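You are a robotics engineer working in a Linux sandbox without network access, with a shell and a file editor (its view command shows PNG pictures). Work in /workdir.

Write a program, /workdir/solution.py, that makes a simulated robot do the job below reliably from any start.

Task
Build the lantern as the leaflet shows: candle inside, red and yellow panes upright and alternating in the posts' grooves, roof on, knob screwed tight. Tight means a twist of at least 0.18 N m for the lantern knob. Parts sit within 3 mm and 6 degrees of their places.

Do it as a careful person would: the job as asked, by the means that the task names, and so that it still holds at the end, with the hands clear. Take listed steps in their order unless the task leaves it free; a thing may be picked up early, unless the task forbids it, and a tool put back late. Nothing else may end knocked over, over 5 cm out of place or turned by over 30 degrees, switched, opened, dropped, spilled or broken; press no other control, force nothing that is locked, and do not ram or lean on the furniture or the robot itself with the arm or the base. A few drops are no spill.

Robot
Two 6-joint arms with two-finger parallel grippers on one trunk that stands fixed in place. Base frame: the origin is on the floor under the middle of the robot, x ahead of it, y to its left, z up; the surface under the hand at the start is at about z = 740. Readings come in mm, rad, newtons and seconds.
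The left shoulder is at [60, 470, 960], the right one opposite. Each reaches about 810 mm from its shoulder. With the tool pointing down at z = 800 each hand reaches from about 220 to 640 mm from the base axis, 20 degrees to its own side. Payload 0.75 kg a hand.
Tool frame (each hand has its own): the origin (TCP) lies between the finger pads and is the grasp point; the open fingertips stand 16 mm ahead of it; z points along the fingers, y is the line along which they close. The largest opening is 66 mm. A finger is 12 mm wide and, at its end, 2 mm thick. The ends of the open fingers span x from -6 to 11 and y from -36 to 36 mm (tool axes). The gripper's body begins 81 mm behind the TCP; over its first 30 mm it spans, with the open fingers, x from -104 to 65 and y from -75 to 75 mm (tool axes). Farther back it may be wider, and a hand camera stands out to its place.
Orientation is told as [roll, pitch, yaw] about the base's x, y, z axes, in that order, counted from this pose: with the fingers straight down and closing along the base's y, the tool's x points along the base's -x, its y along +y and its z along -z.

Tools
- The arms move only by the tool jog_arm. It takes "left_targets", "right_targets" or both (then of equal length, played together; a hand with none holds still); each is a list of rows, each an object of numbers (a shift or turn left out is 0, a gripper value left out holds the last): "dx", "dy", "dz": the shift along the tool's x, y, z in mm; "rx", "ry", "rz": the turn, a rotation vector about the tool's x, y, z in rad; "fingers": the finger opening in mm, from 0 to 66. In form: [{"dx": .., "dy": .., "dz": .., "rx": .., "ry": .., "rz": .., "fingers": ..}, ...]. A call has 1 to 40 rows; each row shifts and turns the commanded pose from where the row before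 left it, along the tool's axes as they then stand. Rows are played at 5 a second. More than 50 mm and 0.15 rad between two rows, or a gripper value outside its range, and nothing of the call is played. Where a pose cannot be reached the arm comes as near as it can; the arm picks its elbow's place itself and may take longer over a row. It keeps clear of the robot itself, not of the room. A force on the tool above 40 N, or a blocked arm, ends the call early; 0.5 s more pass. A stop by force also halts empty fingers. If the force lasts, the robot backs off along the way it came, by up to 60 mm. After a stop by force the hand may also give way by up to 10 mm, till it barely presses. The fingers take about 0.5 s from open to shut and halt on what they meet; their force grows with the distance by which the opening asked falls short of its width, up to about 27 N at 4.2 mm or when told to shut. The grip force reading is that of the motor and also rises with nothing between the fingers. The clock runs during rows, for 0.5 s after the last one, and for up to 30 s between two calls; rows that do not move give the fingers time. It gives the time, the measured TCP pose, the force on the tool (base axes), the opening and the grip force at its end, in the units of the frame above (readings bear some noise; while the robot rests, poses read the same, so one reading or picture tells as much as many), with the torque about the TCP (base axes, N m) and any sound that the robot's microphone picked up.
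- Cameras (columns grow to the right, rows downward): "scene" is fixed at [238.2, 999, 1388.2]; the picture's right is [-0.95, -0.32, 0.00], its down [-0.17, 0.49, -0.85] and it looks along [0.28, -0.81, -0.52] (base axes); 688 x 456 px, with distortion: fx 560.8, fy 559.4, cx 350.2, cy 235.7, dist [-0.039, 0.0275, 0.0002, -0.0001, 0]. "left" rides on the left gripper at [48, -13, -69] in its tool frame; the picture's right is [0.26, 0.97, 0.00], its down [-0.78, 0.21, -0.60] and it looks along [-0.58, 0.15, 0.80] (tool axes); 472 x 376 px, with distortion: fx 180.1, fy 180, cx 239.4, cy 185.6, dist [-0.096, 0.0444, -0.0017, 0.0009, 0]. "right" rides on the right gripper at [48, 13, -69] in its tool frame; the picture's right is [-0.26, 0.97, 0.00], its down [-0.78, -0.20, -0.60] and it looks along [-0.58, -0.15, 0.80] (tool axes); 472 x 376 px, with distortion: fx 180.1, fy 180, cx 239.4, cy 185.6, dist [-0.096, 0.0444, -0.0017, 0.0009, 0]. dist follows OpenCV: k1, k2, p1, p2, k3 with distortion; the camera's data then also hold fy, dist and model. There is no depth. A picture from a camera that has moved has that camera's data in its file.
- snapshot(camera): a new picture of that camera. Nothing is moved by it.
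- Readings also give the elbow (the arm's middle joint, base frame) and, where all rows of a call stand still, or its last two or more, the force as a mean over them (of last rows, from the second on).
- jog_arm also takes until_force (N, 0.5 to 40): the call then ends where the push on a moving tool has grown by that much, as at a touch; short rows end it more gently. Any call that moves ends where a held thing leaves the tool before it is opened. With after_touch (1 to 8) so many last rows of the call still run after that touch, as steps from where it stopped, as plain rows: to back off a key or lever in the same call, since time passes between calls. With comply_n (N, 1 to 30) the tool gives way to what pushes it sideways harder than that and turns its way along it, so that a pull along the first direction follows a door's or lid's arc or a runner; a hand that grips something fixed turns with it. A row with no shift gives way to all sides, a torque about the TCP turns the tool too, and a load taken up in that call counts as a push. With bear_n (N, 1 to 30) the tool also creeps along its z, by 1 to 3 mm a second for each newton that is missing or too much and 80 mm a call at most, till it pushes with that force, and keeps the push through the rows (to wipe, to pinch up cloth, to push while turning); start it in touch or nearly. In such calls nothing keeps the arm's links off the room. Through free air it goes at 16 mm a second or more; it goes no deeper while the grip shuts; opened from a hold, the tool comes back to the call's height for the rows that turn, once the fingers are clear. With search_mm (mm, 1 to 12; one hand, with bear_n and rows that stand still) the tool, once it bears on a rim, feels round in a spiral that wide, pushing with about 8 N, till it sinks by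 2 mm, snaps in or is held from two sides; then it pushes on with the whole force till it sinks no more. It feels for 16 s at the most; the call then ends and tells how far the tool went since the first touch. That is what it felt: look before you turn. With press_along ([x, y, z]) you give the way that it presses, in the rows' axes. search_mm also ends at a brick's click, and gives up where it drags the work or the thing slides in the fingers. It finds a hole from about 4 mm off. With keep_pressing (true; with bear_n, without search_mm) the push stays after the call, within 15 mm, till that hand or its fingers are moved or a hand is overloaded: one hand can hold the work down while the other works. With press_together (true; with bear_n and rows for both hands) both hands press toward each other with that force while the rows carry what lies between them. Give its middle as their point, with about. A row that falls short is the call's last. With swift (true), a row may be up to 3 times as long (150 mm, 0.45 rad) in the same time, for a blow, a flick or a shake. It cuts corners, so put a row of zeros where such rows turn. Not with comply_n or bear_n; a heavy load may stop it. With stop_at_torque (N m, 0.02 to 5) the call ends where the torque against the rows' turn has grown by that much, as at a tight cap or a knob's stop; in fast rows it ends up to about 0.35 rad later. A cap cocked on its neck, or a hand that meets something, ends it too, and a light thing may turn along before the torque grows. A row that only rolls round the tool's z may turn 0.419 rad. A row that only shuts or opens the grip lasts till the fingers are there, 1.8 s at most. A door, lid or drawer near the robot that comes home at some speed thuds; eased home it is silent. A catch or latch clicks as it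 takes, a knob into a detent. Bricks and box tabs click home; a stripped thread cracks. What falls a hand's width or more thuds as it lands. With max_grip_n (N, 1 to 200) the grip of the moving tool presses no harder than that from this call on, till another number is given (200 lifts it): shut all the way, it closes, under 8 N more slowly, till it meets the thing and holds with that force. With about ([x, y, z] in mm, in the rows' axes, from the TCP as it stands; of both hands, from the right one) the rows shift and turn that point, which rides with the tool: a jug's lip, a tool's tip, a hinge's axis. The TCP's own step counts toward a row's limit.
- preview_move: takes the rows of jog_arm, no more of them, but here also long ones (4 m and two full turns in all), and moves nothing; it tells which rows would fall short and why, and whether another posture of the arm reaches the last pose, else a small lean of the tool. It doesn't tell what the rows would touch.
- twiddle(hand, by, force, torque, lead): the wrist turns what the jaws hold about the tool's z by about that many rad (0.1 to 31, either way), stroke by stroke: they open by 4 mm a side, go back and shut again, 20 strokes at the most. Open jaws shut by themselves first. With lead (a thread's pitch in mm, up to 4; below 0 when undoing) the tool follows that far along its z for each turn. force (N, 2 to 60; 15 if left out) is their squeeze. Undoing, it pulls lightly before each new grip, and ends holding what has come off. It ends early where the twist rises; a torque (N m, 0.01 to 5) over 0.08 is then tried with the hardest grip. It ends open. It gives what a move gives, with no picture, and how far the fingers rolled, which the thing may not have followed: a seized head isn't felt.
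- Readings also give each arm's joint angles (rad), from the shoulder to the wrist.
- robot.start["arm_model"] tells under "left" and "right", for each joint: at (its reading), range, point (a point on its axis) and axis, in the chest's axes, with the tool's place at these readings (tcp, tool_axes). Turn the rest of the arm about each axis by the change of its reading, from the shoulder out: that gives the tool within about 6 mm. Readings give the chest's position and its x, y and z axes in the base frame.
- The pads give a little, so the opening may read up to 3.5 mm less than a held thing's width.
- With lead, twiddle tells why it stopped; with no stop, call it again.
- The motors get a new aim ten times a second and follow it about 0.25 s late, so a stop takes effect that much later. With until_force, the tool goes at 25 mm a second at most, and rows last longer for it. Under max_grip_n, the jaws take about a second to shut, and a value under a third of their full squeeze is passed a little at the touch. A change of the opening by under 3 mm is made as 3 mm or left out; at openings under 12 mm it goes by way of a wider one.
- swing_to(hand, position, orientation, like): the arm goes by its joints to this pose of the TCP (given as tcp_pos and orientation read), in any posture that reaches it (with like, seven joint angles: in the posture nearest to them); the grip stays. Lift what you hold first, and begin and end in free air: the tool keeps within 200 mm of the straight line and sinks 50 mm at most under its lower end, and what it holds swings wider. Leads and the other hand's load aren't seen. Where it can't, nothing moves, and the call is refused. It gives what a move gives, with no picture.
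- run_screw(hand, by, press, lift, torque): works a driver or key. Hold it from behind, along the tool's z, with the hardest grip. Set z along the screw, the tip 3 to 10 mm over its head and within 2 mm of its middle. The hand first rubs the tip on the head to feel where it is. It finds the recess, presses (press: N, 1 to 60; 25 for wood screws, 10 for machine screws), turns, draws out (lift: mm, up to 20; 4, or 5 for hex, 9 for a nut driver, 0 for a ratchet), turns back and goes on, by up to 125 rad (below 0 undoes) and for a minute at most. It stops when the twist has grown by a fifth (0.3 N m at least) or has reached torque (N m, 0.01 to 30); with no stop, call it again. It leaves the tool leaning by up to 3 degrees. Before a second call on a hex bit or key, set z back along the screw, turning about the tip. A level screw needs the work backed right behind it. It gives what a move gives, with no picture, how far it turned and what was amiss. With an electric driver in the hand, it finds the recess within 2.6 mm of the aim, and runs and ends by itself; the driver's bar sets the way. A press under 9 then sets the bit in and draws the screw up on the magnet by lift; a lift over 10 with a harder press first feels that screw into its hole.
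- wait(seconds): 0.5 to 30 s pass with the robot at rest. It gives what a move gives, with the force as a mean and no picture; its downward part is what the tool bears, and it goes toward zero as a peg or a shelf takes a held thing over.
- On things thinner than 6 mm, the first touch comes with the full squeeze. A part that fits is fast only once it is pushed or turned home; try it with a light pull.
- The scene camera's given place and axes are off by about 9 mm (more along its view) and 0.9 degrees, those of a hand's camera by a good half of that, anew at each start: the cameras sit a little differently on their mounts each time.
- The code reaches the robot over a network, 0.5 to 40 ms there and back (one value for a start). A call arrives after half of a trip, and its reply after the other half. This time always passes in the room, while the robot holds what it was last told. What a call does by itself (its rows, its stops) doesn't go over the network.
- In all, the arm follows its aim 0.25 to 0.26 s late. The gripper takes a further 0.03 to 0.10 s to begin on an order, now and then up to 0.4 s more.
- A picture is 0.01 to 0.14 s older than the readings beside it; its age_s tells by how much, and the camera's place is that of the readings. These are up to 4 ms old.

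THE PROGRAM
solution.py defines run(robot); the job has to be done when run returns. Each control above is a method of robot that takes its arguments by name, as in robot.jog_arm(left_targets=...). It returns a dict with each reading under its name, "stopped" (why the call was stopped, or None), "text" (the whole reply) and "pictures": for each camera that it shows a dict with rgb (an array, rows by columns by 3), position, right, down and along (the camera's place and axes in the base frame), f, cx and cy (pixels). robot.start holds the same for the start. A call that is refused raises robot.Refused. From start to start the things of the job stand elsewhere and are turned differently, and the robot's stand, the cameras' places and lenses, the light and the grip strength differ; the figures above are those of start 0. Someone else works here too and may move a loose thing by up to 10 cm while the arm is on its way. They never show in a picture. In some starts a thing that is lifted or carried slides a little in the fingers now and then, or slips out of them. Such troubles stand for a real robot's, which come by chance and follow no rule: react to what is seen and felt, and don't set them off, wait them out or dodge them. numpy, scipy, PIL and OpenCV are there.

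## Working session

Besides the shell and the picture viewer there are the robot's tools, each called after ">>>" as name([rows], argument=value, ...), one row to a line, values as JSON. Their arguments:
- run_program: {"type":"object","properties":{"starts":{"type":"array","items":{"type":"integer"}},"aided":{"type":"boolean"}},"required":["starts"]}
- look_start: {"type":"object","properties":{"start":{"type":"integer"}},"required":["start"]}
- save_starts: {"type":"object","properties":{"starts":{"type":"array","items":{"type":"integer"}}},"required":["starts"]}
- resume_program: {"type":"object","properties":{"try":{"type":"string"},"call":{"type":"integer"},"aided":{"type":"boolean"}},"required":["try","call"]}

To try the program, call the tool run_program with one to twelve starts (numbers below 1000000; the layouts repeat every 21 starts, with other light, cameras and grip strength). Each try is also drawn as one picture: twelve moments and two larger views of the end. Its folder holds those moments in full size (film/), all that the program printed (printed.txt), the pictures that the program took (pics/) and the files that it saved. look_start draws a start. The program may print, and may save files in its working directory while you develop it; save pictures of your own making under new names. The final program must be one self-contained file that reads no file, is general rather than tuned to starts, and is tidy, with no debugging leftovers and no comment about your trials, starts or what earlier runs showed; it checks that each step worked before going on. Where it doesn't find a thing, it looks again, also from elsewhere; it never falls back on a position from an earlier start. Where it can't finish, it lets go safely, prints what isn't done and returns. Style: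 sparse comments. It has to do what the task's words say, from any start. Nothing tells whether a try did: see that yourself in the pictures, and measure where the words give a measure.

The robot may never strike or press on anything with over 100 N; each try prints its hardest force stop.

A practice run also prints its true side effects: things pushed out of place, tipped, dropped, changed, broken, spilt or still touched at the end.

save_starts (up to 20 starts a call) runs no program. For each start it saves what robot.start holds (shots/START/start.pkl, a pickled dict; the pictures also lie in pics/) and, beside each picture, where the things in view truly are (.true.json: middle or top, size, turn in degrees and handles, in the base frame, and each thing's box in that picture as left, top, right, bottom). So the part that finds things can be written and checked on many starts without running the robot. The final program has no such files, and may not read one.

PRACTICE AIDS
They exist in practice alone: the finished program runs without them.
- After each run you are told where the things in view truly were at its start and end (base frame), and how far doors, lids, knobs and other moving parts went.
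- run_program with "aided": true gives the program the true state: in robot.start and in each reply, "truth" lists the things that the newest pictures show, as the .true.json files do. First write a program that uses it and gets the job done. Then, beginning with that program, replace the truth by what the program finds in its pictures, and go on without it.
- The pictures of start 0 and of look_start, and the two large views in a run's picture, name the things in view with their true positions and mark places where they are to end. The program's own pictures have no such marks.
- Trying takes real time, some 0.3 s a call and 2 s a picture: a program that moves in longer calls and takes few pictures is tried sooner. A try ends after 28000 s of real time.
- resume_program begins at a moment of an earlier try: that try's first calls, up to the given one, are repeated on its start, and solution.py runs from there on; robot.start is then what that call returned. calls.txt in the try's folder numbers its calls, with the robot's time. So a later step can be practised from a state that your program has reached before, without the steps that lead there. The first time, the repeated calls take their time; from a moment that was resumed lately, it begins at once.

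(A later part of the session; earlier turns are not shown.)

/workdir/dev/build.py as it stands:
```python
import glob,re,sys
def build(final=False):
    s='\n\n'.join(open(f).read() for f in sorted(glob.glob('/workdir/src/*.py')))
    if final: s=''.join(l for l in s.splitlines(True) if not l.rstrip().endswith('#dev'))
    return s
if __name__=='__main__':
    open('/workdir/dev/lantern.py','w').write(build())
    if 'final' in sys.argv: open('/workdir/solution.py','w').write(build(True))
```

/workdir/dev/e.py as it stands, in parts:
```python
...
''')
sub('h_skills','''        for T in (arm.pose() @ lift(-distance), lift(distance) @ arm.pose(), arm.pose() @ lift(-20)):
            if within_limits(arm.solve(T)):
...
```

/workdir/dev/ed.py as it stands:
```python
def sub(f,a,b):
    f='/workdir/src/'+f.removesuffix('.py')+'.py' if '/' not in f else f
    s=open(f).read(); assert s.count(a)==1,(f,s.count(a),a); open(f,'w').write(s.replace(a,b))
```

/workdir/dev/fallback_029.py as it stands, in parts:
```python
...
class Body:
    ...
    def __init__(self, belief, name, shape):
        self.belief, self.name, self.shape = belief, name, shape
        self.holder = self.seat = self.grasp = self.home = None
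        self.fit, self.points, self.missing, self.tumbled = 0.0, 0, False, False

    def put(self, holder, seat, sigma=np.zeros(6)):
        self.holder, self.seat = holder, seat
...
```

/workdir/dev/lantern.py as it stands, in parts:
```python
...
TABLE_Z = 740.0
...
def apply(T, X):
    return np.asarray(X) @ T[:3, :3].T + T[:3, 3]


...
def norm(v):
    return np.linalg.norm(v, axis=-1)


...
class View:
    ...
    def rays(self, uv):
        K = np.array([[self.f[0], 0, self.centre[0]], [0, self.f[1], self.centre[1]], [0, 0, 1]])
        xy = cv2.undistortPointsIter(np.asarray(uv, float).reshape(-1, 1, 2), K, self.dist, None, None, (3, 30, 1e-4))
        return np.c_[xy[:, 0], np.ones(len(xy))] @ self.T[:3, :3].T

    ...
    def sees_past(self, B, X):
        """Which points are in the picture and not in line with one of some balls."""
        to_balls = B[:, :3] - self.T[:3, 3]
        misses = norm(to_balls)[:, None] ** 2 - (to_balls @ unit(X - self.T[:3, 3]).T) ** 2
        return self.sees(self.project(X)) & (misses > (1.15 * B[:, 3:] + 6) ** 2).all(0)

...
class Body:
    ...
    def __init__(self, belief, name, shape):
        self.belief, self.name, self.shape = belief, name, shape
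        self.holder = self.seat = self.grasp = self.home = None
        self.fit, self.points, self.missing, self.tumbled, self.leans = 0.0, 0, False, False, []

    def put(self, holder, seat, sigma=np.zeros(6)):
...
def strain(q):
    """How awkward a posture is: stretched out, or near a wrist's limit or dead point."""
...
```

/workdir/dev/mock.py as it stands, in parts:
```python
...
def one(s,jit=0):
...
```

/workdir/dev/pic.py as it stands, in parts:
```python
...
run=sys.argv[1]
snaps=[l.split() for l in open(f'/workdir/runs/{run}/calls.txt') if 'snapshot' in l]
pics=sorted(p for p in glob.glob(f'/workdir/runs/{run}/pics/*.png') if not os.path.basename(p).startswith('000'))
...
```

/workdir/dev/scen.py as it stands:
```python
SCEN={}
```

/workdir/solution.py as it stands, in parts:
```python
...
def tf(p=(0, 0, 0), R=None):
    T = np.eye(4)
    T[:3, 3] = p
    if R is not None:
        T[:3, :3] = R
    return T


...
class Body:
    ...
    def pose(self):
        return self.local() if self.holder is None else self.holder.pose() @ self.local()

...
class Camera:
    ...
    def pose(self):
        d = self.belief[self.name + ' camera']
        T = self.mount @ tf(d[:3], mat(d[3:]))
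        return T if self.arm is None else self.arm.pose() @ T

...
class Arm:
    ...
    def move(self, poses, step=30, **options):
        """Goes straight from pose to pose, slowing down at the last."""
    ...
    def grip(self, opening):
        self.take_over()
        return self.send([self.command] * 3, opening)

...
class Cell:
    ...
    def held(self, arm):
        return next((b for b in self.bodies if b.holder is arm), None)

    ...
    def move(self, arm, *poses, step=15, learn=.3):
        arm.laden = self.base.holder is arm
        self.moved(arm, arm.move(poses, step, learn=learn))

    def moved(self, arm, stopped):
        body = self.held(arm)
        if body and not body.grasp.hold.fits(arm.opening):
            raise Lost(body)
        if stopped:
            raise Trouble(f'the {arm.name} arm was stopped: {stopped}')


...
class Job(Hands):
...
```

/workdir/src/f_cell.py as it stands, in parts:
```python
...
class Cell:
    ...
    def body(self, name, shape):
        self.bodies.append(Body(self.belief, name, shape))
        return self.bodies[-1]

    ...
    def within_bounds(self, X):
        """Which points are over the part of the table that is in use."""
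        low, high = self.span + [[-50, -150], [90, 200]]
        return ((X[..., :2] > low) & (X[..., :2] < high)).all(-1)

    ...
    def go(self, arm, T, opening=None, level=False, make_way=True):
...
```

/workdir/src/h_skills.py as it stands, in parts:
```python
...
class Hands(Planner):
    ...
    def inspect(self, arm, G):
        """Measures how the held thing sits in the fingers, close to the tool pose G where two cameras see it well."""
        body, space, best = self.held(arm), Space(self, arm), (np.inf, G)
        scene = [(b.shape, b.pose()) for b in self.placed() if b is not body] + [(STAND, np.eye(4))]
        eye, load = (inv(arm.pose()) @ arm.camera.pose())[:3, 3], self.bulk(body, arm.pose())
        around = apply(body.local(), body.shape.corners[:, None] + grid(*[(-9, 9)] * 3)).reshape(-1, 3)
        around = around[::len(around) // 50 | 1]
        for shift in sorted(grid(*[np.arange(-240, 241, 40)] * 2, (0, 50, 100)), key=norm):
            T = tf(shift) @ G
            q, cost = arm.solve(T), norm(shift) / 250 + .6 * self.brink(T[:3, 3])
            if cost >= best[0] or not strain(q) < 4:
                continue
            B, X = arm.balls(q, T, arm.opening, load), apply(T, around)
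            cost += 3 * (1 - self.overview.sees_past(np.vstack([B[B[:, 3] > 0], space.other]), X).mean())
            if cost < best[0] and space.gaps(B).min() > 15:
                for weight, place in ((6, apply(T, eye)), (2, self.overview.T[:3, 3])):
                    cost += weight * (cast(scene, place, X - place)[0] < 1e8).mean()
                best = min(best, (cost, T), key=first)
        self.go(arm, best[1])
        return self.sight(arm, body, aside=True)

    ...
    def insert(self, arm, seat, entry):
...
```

```bash
cd /workdir && python3 - <<'EOF'
import sys; sys.path.insert(0,'dev')
from ed import sub
sub('c_vision','''        self.fit, self.points, self.missing, self.tumbled, self.leans = 0.0, 0, False, False, []
''','''        self.fit, self.points, self.missing, self.tumbled = 0.0, 0, False, False
        self.leans, self.shown_at = [], []
''')
sub('h_skills','''            if cost >= best[0] or not strain(q) < 4:''','''            cost += .5 * sum(norm(T[:3, 3] - place) < 75 for place in body.shown_at)
            if cost >= best[0] or not strain(q) < 4:''')
sub('h_skills','''            cost += 3 * (1 - self.overview.sees_past(np.vstack([B[B[:, 3] > 0], space.other]), X).mean())
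''','''            rays = X - apply(T, eye)
            cost += 1.5 * (1 - self.within_bounds(X + rays * (TABLE_Z - X[:, 2:]) / rays[:, 2:]).mean())
            cost += 3 * (1 - self.overview.sees_past(np.vstack([B[B[:, 3] > 0], space.other]), X).mean())
''')
sub('h_skills','''        self.go(arm, best[1])
        return self.sight''','''        body.shown_at.append(best[1][:3, 3])
        print('    shown', body.name, (best[1] - G)[:3, 3].round(), round(best[0], 1))  #dev
        self.go(arm, best[1])
        return self.sight''')
EOF
python3 dev/build.py final; python3 dev/lint.py; cat > dev/m9.py <<'EOF'
from mock import *
import builtins
def two(s):
    L=[]
    LN.print=lambda *a,**k: L.append(' '.join(map(str,a))) if 'shown' in str(a[0]) else builtins.print(*a,**k)
    o=io.StringIO()
    with contextlib.redirect_stdout(o): one(s)
    print(' '.join(o.getvalue().split()[:4]),' '.join(l.split()[-1] for l in L),flush=True)
if __name__=='__main__':
    from multiprocessing import Pool
    with Pool(2) as p: p.map(two,[int(a) for a in sys.argv[1:]] or range(20),1)
EOF
cd dev; timeout 570 python3 m9.py 0 1 2 3 5 6 7 8 9 11 13 14 15 16 17 18; cat probe.py
```

```text
unused def __len__
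unused def __getitem__
unused def __lt__
long []
0 ok cpu42 move664s 1.8 1.2 1.7 1.3 1.8 2.6 1.4 2.5 2.1 1.5 2.5 2.0
1 ok cpu64 move675s 2.4 1.2 1.6 1.4 1.7 2.2 1.5 1.9 3.1 1.7 3.0 4.0
2 ok cpu33 move690s 2.2 1.7 1.2 1.8 1.3 3.0 1.6 2.5 6.3 2.4 1.7 3.0
3 ok cpu23 move651s 2.2 1.4 1.7 1.7 2.0 2.4 3.2 3.1 2.5 2.2 1.6 1.5
5 ok cpu38 move778s 3.4 3.2 3.5 3.5 3.8 4.2 3.7 4.0 4.8 4.6 4.0 3.5
6 ok cpu27 move770s 1.8 1.3 1.7 1.6 1.9 2.2 2.0 2.3 2.1 2.1 2.6 2.1
7 ok cpu26 move667s 1.6 2.2 1.5 3.1 1.9 2.9 3.1 1.9 3.2 2.7 2.4 2.5
8 ok cpu29 move757s 3.0 2.4 2.9 3.5 1.9 2.0 3.9 2.5 3.5 4.3 5.0 3.6
9 ok cpu27 move753s 3.9 2.8 3.2 2.3 3.7 2.5 3.0 4.9 4.4 3.5 3.7 3.4
11 ok cpu38 move676s 3.1 2.5 1.8 2.3 2.0 3.4 4.0 2.3 2.9 1.9 3.1 2.3
14 ok cpu26 move686s 1.8 2.2 2.1 1.9 3.2 1.8 3.0 3.0 2.3 2.3 2.5 3.8
13 ok cpu51 move658s 2.5 1.9 1.3 2.0 1.3 3.0 1.4 2.0 6.3 2.0 2.2 3.2
15 ok cpu25 move622s 2.0 1.2 1.4 1.8 1.5 2.0 1.5 1.7 1.4 1.7 3.5 2.3
17 ok cpu26 move656s 2.0 1.5 1.2 1.8 1.4 2.1 1.5 2.4 5.2 2.6 1.6 1.6
16 ok cpu61 move713s 2.4 1.6 1.4 1.6 1.6 3.2 2.8 1.8 4.9 2.0 3.1 4.9
18 ok cpu135 move736s 1.5 1.5 1.5 1.5 2.0 1.7 3.8 5.1 2.2 1.3 4.5 1.5
import os; os.environ['OMP_NUM_THREADS']=os.environ['OPENBLAS_NUM_THREADS']='1'
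import sys,shutil; sys.path.insert(0,'/workdir/dev')
from dbg import *
def run(robot):
    shutil.copy('/workdir/dev/lantern.py','lantern.py')
    rec=Rec(robot); hook(rec,True); dumps(rec); out=sys.stdout; sys.stdout=open('out.txt','w',buffering=1); t0=time.process_time()
    from scen import SCEN; from sab import sabotage; S=SCEN.get(int(os.getcwd().split('start')[-1]))
    class Enough(Exception): pass
    def enough(c): raise Enough
    if S=='short': Job.mount_candle=enough
    elif S: sabotage(rec,**S)
    try: LN.run(rec)
    except Enough: pass
    finally:
        rec.save(); print(f'END n={rec.n} t={rec.log[-1][2].get("time")} cpu={time.process_time()-t0:.0f}'); sys.stdout=out
        print(''.join(l[:110].rstrip()+'\n' for l in [l for l in open('out.txt') if l.startswith(('  TROUBLE','Not done','END'))][-4:]))
```

```bash
cd /workdir && python3 - <<'EOF'
import sys; sys.path.insert(0,'dev')
from ed import sub
sub('/workdir/dev/probe.py',"    elif S: sabotage","""    elif S=='knoboff':
        ph=Job.push_home; once=[]
        def push_home(c,arm,seat,entry):
            ph(c,arm,seat,entry)
            if c.held(arm) is c.knob and not once:
                once.append(1); arm.grip(48); arm.move([arm.pose()@tf((22,0,0))],6); arm.grip(0); c.moved(arm,'test')
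        Job.push_home=push_home
    elif S: sabotage""")
open('dev/scen.py','w').write("SCEN={58:'knoboff',59:'knoboff'}\n")
EOF
cp dev/probe.py solution.py
```

```text
(no output)
```

>>> run_program(starts=[58,59,60,61,135,97])

```text
start 58: the program ran to its end; ended at 1150 s after 564 calls; force stops 0; side effects: none; picture: runs/048_start58/film.png
truly, at the start (base frame, mm): lantern base middle [604.0, 153.0, 840.0], turned 168.0 degrees; battery candle middle [402.0, 84.0, 775.0], turned -174.0 degrees; lantern post middle [427.0, 510.0, 811.0], turned 166.0 degrees; lantern post middle [414.0, 456.0, 811.0], turned 166.0 degrees; lantern post middle [401.0, 403.0, 811.0], turned 166.0 degrees; lantern post middle [475.0, 498.0, 811.0], turned 166.0 degrees; lantern post middle [462.0, 445.0, 811.0], turned 166.0 degrees; lantern post middle [449.0, 391.0, 811.0], turned 166.0 degrees; yellow lantern pane middle [543.0, -83.0, 802.0], turned -110.0 degrees; red lantern pane middle [511.0, -170.0, 802.0], turned -110.0 degrees; yellow lantern pane middle [478.0, -257.0, 802.0], turned -110.0 degrees; red lantern pane middle [603.0, -105.0, 802.0], turned -110.0 degrees; yellow lantern pane middle [571.0, -193.0, 802.0], turned -110.0 degrees; red lantern pane middle [538.0, -280.0, 802.0], turned -110.0 degrees; lantern roof middle [656.0, 406.0, 768.0], turned 179.0 degrees; lantern knob middle [404.0, -125.0, 754.0], turned -131.0 degrees
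truly, at the end (base frame, mm): lantern base middle [465.0, 221.0, 840.0], turned 89.0 degrees; lantern post middle [528.0, 256.0, 817.0], turned 28.0 degrees; lantern post middle [403.0, 258.0, 817.0], turned 149.0 degrees; lantern post middle [527.0, 184.0, 817.0], turned -31.0 degrees; lantern post middle [466.0, 293.0, 817.0], turned 89.0 degrees; red lantern pane middle [497.0, 275.0, 824.0], turned 149.0 degrees; yellow lantern pane middle [435.0, 276.0, 824.0], turned -150.0 degrees; lantern roof middle [466.0, 221.0, 900.0], turned 149.0 degrees; lantern knob middle [465.0, 221.0, 948.0], turned -135.0 degrees; post holder middle [438.0, 451.0, 752.0], turned -104.0 degrees
  TROUBLE 456 the knob is not where it was @mount_knob/mount/fit/insert/push_home/moved
END n=564 t=1149.8 cpu=151

start 59: the program ran to its end; ended at 1105 s after 555 calls; force stops 0; side effects: none; picture: runs/048_start59/film.png
truly, at the start (base frame, mm): lantern base middle [515.0, 185.0, 840.0], turned 69.0 degrees; battery candle middle [520.0, -334.0, 775.0], turned -91.0 degrees; lantern post middle [387.0, 488.0, 811.0], turned 174.0 degrees; lantern post middle [381.0, 433.0, 811.0], turned 174.0 degrees; lantern post middle [375.0, 378.0, 811.0], turned 174.0 degrees; lantern post middle [437.0, 482.0, 811.0], turned 174.0 degrees; lantern post middle [431.0, 427.0, 811.0], turned 174.0 degrees; lantern post middle [425.0, 373.0, 811.0], turned 174.0 degrees; yellow lantern pane middle [405.0, -5.0, 802.0], turned -89.0 degrees; red lantern pane middle [406.0, -98.0, 802.0], turned -89.0 degrees; yellow lantern pane middle [408.0, -191.0, 802.0], turned -89.0 degrees; red lantern pane middle [469.0, -4.0, 802.0], turned -89.0 degrees; yellow lantern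 pane middle [470.0, -97.0, 802.0], turned -89.0 degrees; red lantern pane middle [472.0, -190.0, 802.0], turned -89.0 degrees; lantern roof middle [622.0, 470.0, 768.0], turned -100.0 degrees; lantern knob middle [562.0, -105.0, 754.0], turned 87.0 degrees
truly, at the end (base frame, mm): lantern base middle [439.0, 206.0, 840.0], turned 89.0 degrees; lantern post middle [437.0, 134.0, 817.0], turned -91.0 degrees; lantern post middle [500.0, 170.0, 817.0], turned -31.0 degrees; lantern post middle [377.0, 243.0, 817.0], turned 150.0 degrees; lantern post middle [376.0, 171.0, 817.0], turned -151.0 degrees; yellow lantern pane middle [376.0, 206.0, 824.0], turned 89.0 degrees; red lantern pane middle [407.0, 153.0, 824.0], turned 149.0 degrees; yellow lantern pane middle [469.0, 152.0, 824.0], turned 30.0 degrees; lantern roof middle [438.0, 206.0, 900.0], turned -151.0 degrees; lantern knob middle [439.0, 206.0, 948.0], turned -132.0 degrees; post holder middle [406.0, 430.0, 752.0], turned -96.0 degrees
  TROUBLE 264 the roof is not where it was @watch
  TROUBLE 444 the knob is not where it was @mount_knob/mount/fit/insert/push_home/moved
END n=555 t=1104.6 cpu=136

start 60: the program ran to its end; ended at 1157 s after 563 calls; force stops 0; side effects: none; picture: runs/048_start60/film.png
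truly, at the start (base frame, mm): lantern base middle [411.0, 180.0, 840.0], turned 177.0 degrees; battery candle middle [640.0, -64.0, 775.0], turned 122.0 degrees; lantern post middle [301.0, 512.0, 811.0], turned 177.0 degrees; lantern post middle [298.0, 457.0, 811.0], turned 177.0 degrees; lantern post middle [296.0, 402.0, 811.0], turned 177.0 degrees; lantern post middle [351.0, 509.0, 811.0], turned 177.0 degrees; lantern post middle [348.0, 454.0, 811.0], turned 177.0 degrees; lantern post middle [345.0, 399.0, 811.0], turned 177.0 degrees; yellow lantern pane middle [427.0, -28.0, 802.0], turned -92.0 degrees; red lantern pane middle [424.0, -121.0, 802.0], turned -92.0 degrees; yellow lantern pane middle [421.0, -214.0, 802.0], turned -92.0 degrees; red lantern pane middle [491.0, -30.0, 802.0], turned -92.0 degrees; yellow lantern pane middle [488.0, -123.0, 802.0], turned -92.0 degrees; red lantern pane middle [484.0, -216.0, 802.0], turned -92.0 degrees; lantern roof middle [588.0, 435.0, 768.0], turned 100.0 degrees; lantern knob middle [647.0, 264.0, 754.0], turned -25.0 degrees
truly, at the end (base frame, mm): lantern base middle [412.0, 181.0, 840.0], turned 177.0 degrees; lantern post middle [340.0, 186.0, 817.0], turned 177.0 degrees; lantern post middle [451.0, 242.0, 817.0], turned 57.0 degrees; lantern post middle [380.0, 246.0, 817.0], turned 117.0 degrees; yellow lantern pane middle [360.0, 215.0, 824.0], turned 56.0 degrees; red lantern pane middle [415.0, 244.0, 824.0], turned -2.0 degrees; lantern roof middle [412.0, 181.0, 900.0], turned 57.0 degrees; lantern knob middle [412.0, 181.0, 948.0], turned -51.0 degrees; post holder middle [323.0, 456.0, 752.0], turned -93.0 degrees; red red date dish middle [421.0, -836.0, 762.0], turned 2.0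 degrees
END n=563 t=1157.3 cpu=243

start 61: the program ran to its end; ended at 1021 s after 518 calls; force stops 0; side effects: none; picture: runs/048_start61/film.png
truly, at the start (base frame, mm): lantern base middle [465.0, 169.0, 840.0], turned 93.0 degrees; battery candle middle [532.0, -49.0, 775.0], turned -12.0 degrees; lantern post middle [413.0, 450.0, 811.0], turned 159.0 degrees; lantern post middle [393.0, 399.0, 811.0], turned 159.0 degrees; lantern post middle [373.0, 348.0, 811.0], turned 159.0 degrees; lantern post middle [460.0, 432.0, 811.0], turned 159.0 degrees; lantern post middle [440.0, 381.0, 811.0], turned 159.0 degrees; lantern post middle [420.0, 330.0, 811.0], turned 159.0 degrees; yellow lantern pane middle [390.0, -13.0, 802.0], turned -86.0 degrees; red lantern pane middle [396.0, -106.0, 802.0], turned -86.0 degrees; yellow lantern pane middle [402.0, -199.0, 802.0], turned -86.0 degrees; red lantern pane middle [454.0, -9.0, 802.0], turned -86.0 degrees; yellow lantern pane middle [460.0, -102.0, 802.0], turned -86.0 degrees; red lantern pane middle [466.0, -195.0, 802.0], turned -86.0 degrees; lantern roof middle [633.0, 482.0, 768.0], turned -87.0 degrees; lantern knob middle [591.0, -252.0, 754.0], turned 122.0 degrees
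truly, at the end (base frame, mm): lantern base middle [465.0, 168.0, 840.0], turned 93.0 degrees; lantern post middle [461.0, 240.0, 817.0], turned 91.0 degrees; lantern post middle [526.0, 207.0, 817.0], turned 32.0 degrees; yellow lantern pane middle [431.0, 221.0, 824.0], turned -147.0 degrees; red lantern pane middle [493.0, 224.0, 824.0], turned 153.0 degrees; lantern roof middle [465.0, 168.0, 900.0], turned -87.0 degrees; lantern knob middle [465.0, 168.0, 948.0], turned -142.0 degrees; post holder middle [416.0, 390.0, 752.0], turned -111.0 degrees
  TROUBLE 333 the pane 5 is not where it was @mount_pane/fit/insert
END n=518 t=1020.5 cpu=131

start 135: the program ran to its end; ended at 1221 s after 603 calls; force stops 0; side effects: none; picture: runs/048_start135/film.png
truly, at the start (base frame, mm): lantern base middle [578.0, -15.0, 840.0], turned -110.0 degrees; battery candle middle [721.0, -214.0, 775.0], turned -169.0 degrees; lantern post middle [500.0, 284.0, 811.0], turned 180.0 degrees; lantern post middle [500.0, 229.0, 811.0], turned 180.0 degrees; lantern post middle [500.0, 174.0, 811.0], turned 180.0 degrees; lantern post middle [550.0, 283.0, 811.0], turned 180.0 degrees; lantern post middle [550.0, 228.0, 811.0], turned 180.0 degrees; lantern post middle [550.0, 173.0, 811.0], turned 180.0 degrees; yellow lantern pane middle [500.0, -228.0, 802.0], turned -94.0 degrees; red lantern pane middle [493.0, -321.0, 802.0], turned -94.0 degrees; yellow lantern pane middle [486.0, -414.0, 802.0], turned -94.0 degrees; red lantern pane middle [564.0, -233.0, 802.0], turned -94.0 degrees; yellow lantern pane middle [557.0, -325.0, 802.0], turned -94.0 degrees; red lantern pane middle [550.0, -418.0, 802.0], turned -94.0 degrees; lantern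 roof middle [714.0, 258.0, 768.0], turned -83.0 degrees; lantern knob middle [646.0, -256.0, 754.0], turned -55.0 degrees
truly, at the end (base frame, mm): lantern base middle [538.0, 430.0, 840.0], turned -61.0 degrees; lantern post middle [466.0, 432.0, 817.0], turned 179.0 degrees; lantern roof middle [539.0, 430.0, 900.0], turned -61.0 degrees; lantern knob middle [538.0, 430.0, 948.0], turned -134.0 degrees; pane holder middle [527.0, -323.0, 751.0], turned -94.0 degrees
END n=603 t=1220.8 cpu=157

start 97: the program ran to its end; ended at 1236 s after 610 calls; force stops 0; side effects: none; picture: runs/048_start97/film.png
truly, at the start (base frame, mm): lantern base middle [524.0, 31.0, 840.0], turned 178.0 degrees; battery candle middle [648.0, -121.0, 775.0], turned 68.0 degrees; lantern post middle [352.0, 303.0, 811.0], turned -165.0 degrees; lantern post middle [367.0, 250.0, 811.0], turned -165.0 degrees; lantern post middle [381.0, 197.0, 811.0], turned -165.0 degrees; lantern post middle [400.0, 317.0, 811.0], turned -165.0 degrees; lantern post middle [415.0, 263.0, 811.0], turned -165.0 degrees; lantern post middle [429.0, 210.0, 811.0], turned -165.0 degrees; yellow lantern pane middle [366.0, -179.0, 802.0], turned -64.0 degrees; red lantern pane middle [407.0, -263.0, 802.0], turned -64.0 degrees; yellow lantern pane middle [447.0, -347.0, 802.0], turned -64.0 degrees; red lantern pane middle [424.0, -152.0, 802.0], turned -64.0 degrees; yellow lantern pane middle [464.0, -236.0, 802.0], turned -64.0 degrees; red lantern pane middle [505.0, -319.0, 802.0], turned -64.0 degrees; lantern roof middle [606.0, 289.0, 768.0], turned 180.0 degrees; lantern knob middle [625.0, -295.0, 754.0], turned -94.0 degrees
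truly, at the end (base frame, mm): lantern base middle [398.0, 45.0, 840.0], turned 137.0 degrees; lantern post middle [451.0, -4.0, 817.0], turned -43.0 degrees; red lantern pane middle [417.0, -15.0, 824.0], turned -163.0 degrees; lantern roof middle [397.0, 45.0, 900.0], turned 137.0 degrees; lantern knob middle [398.0, 45.0, 948.0], turned -81.0 degrees; post holder middle [390.0, 257.0, 752.0], turned -75.0 degrees; pane holder middle [438.0, -248.0, 751.0], turned -64.0 degrees
  TROUBLE 53 the base is not where it was @arrange/shift/set_down/sight/sight
  TROUBLE 465 the knob is not where it was @mount_knob/mount/fit/insert/push_home/<genexpr>/sinks/moved
END n=610 t=1236.2 cpu=176
```

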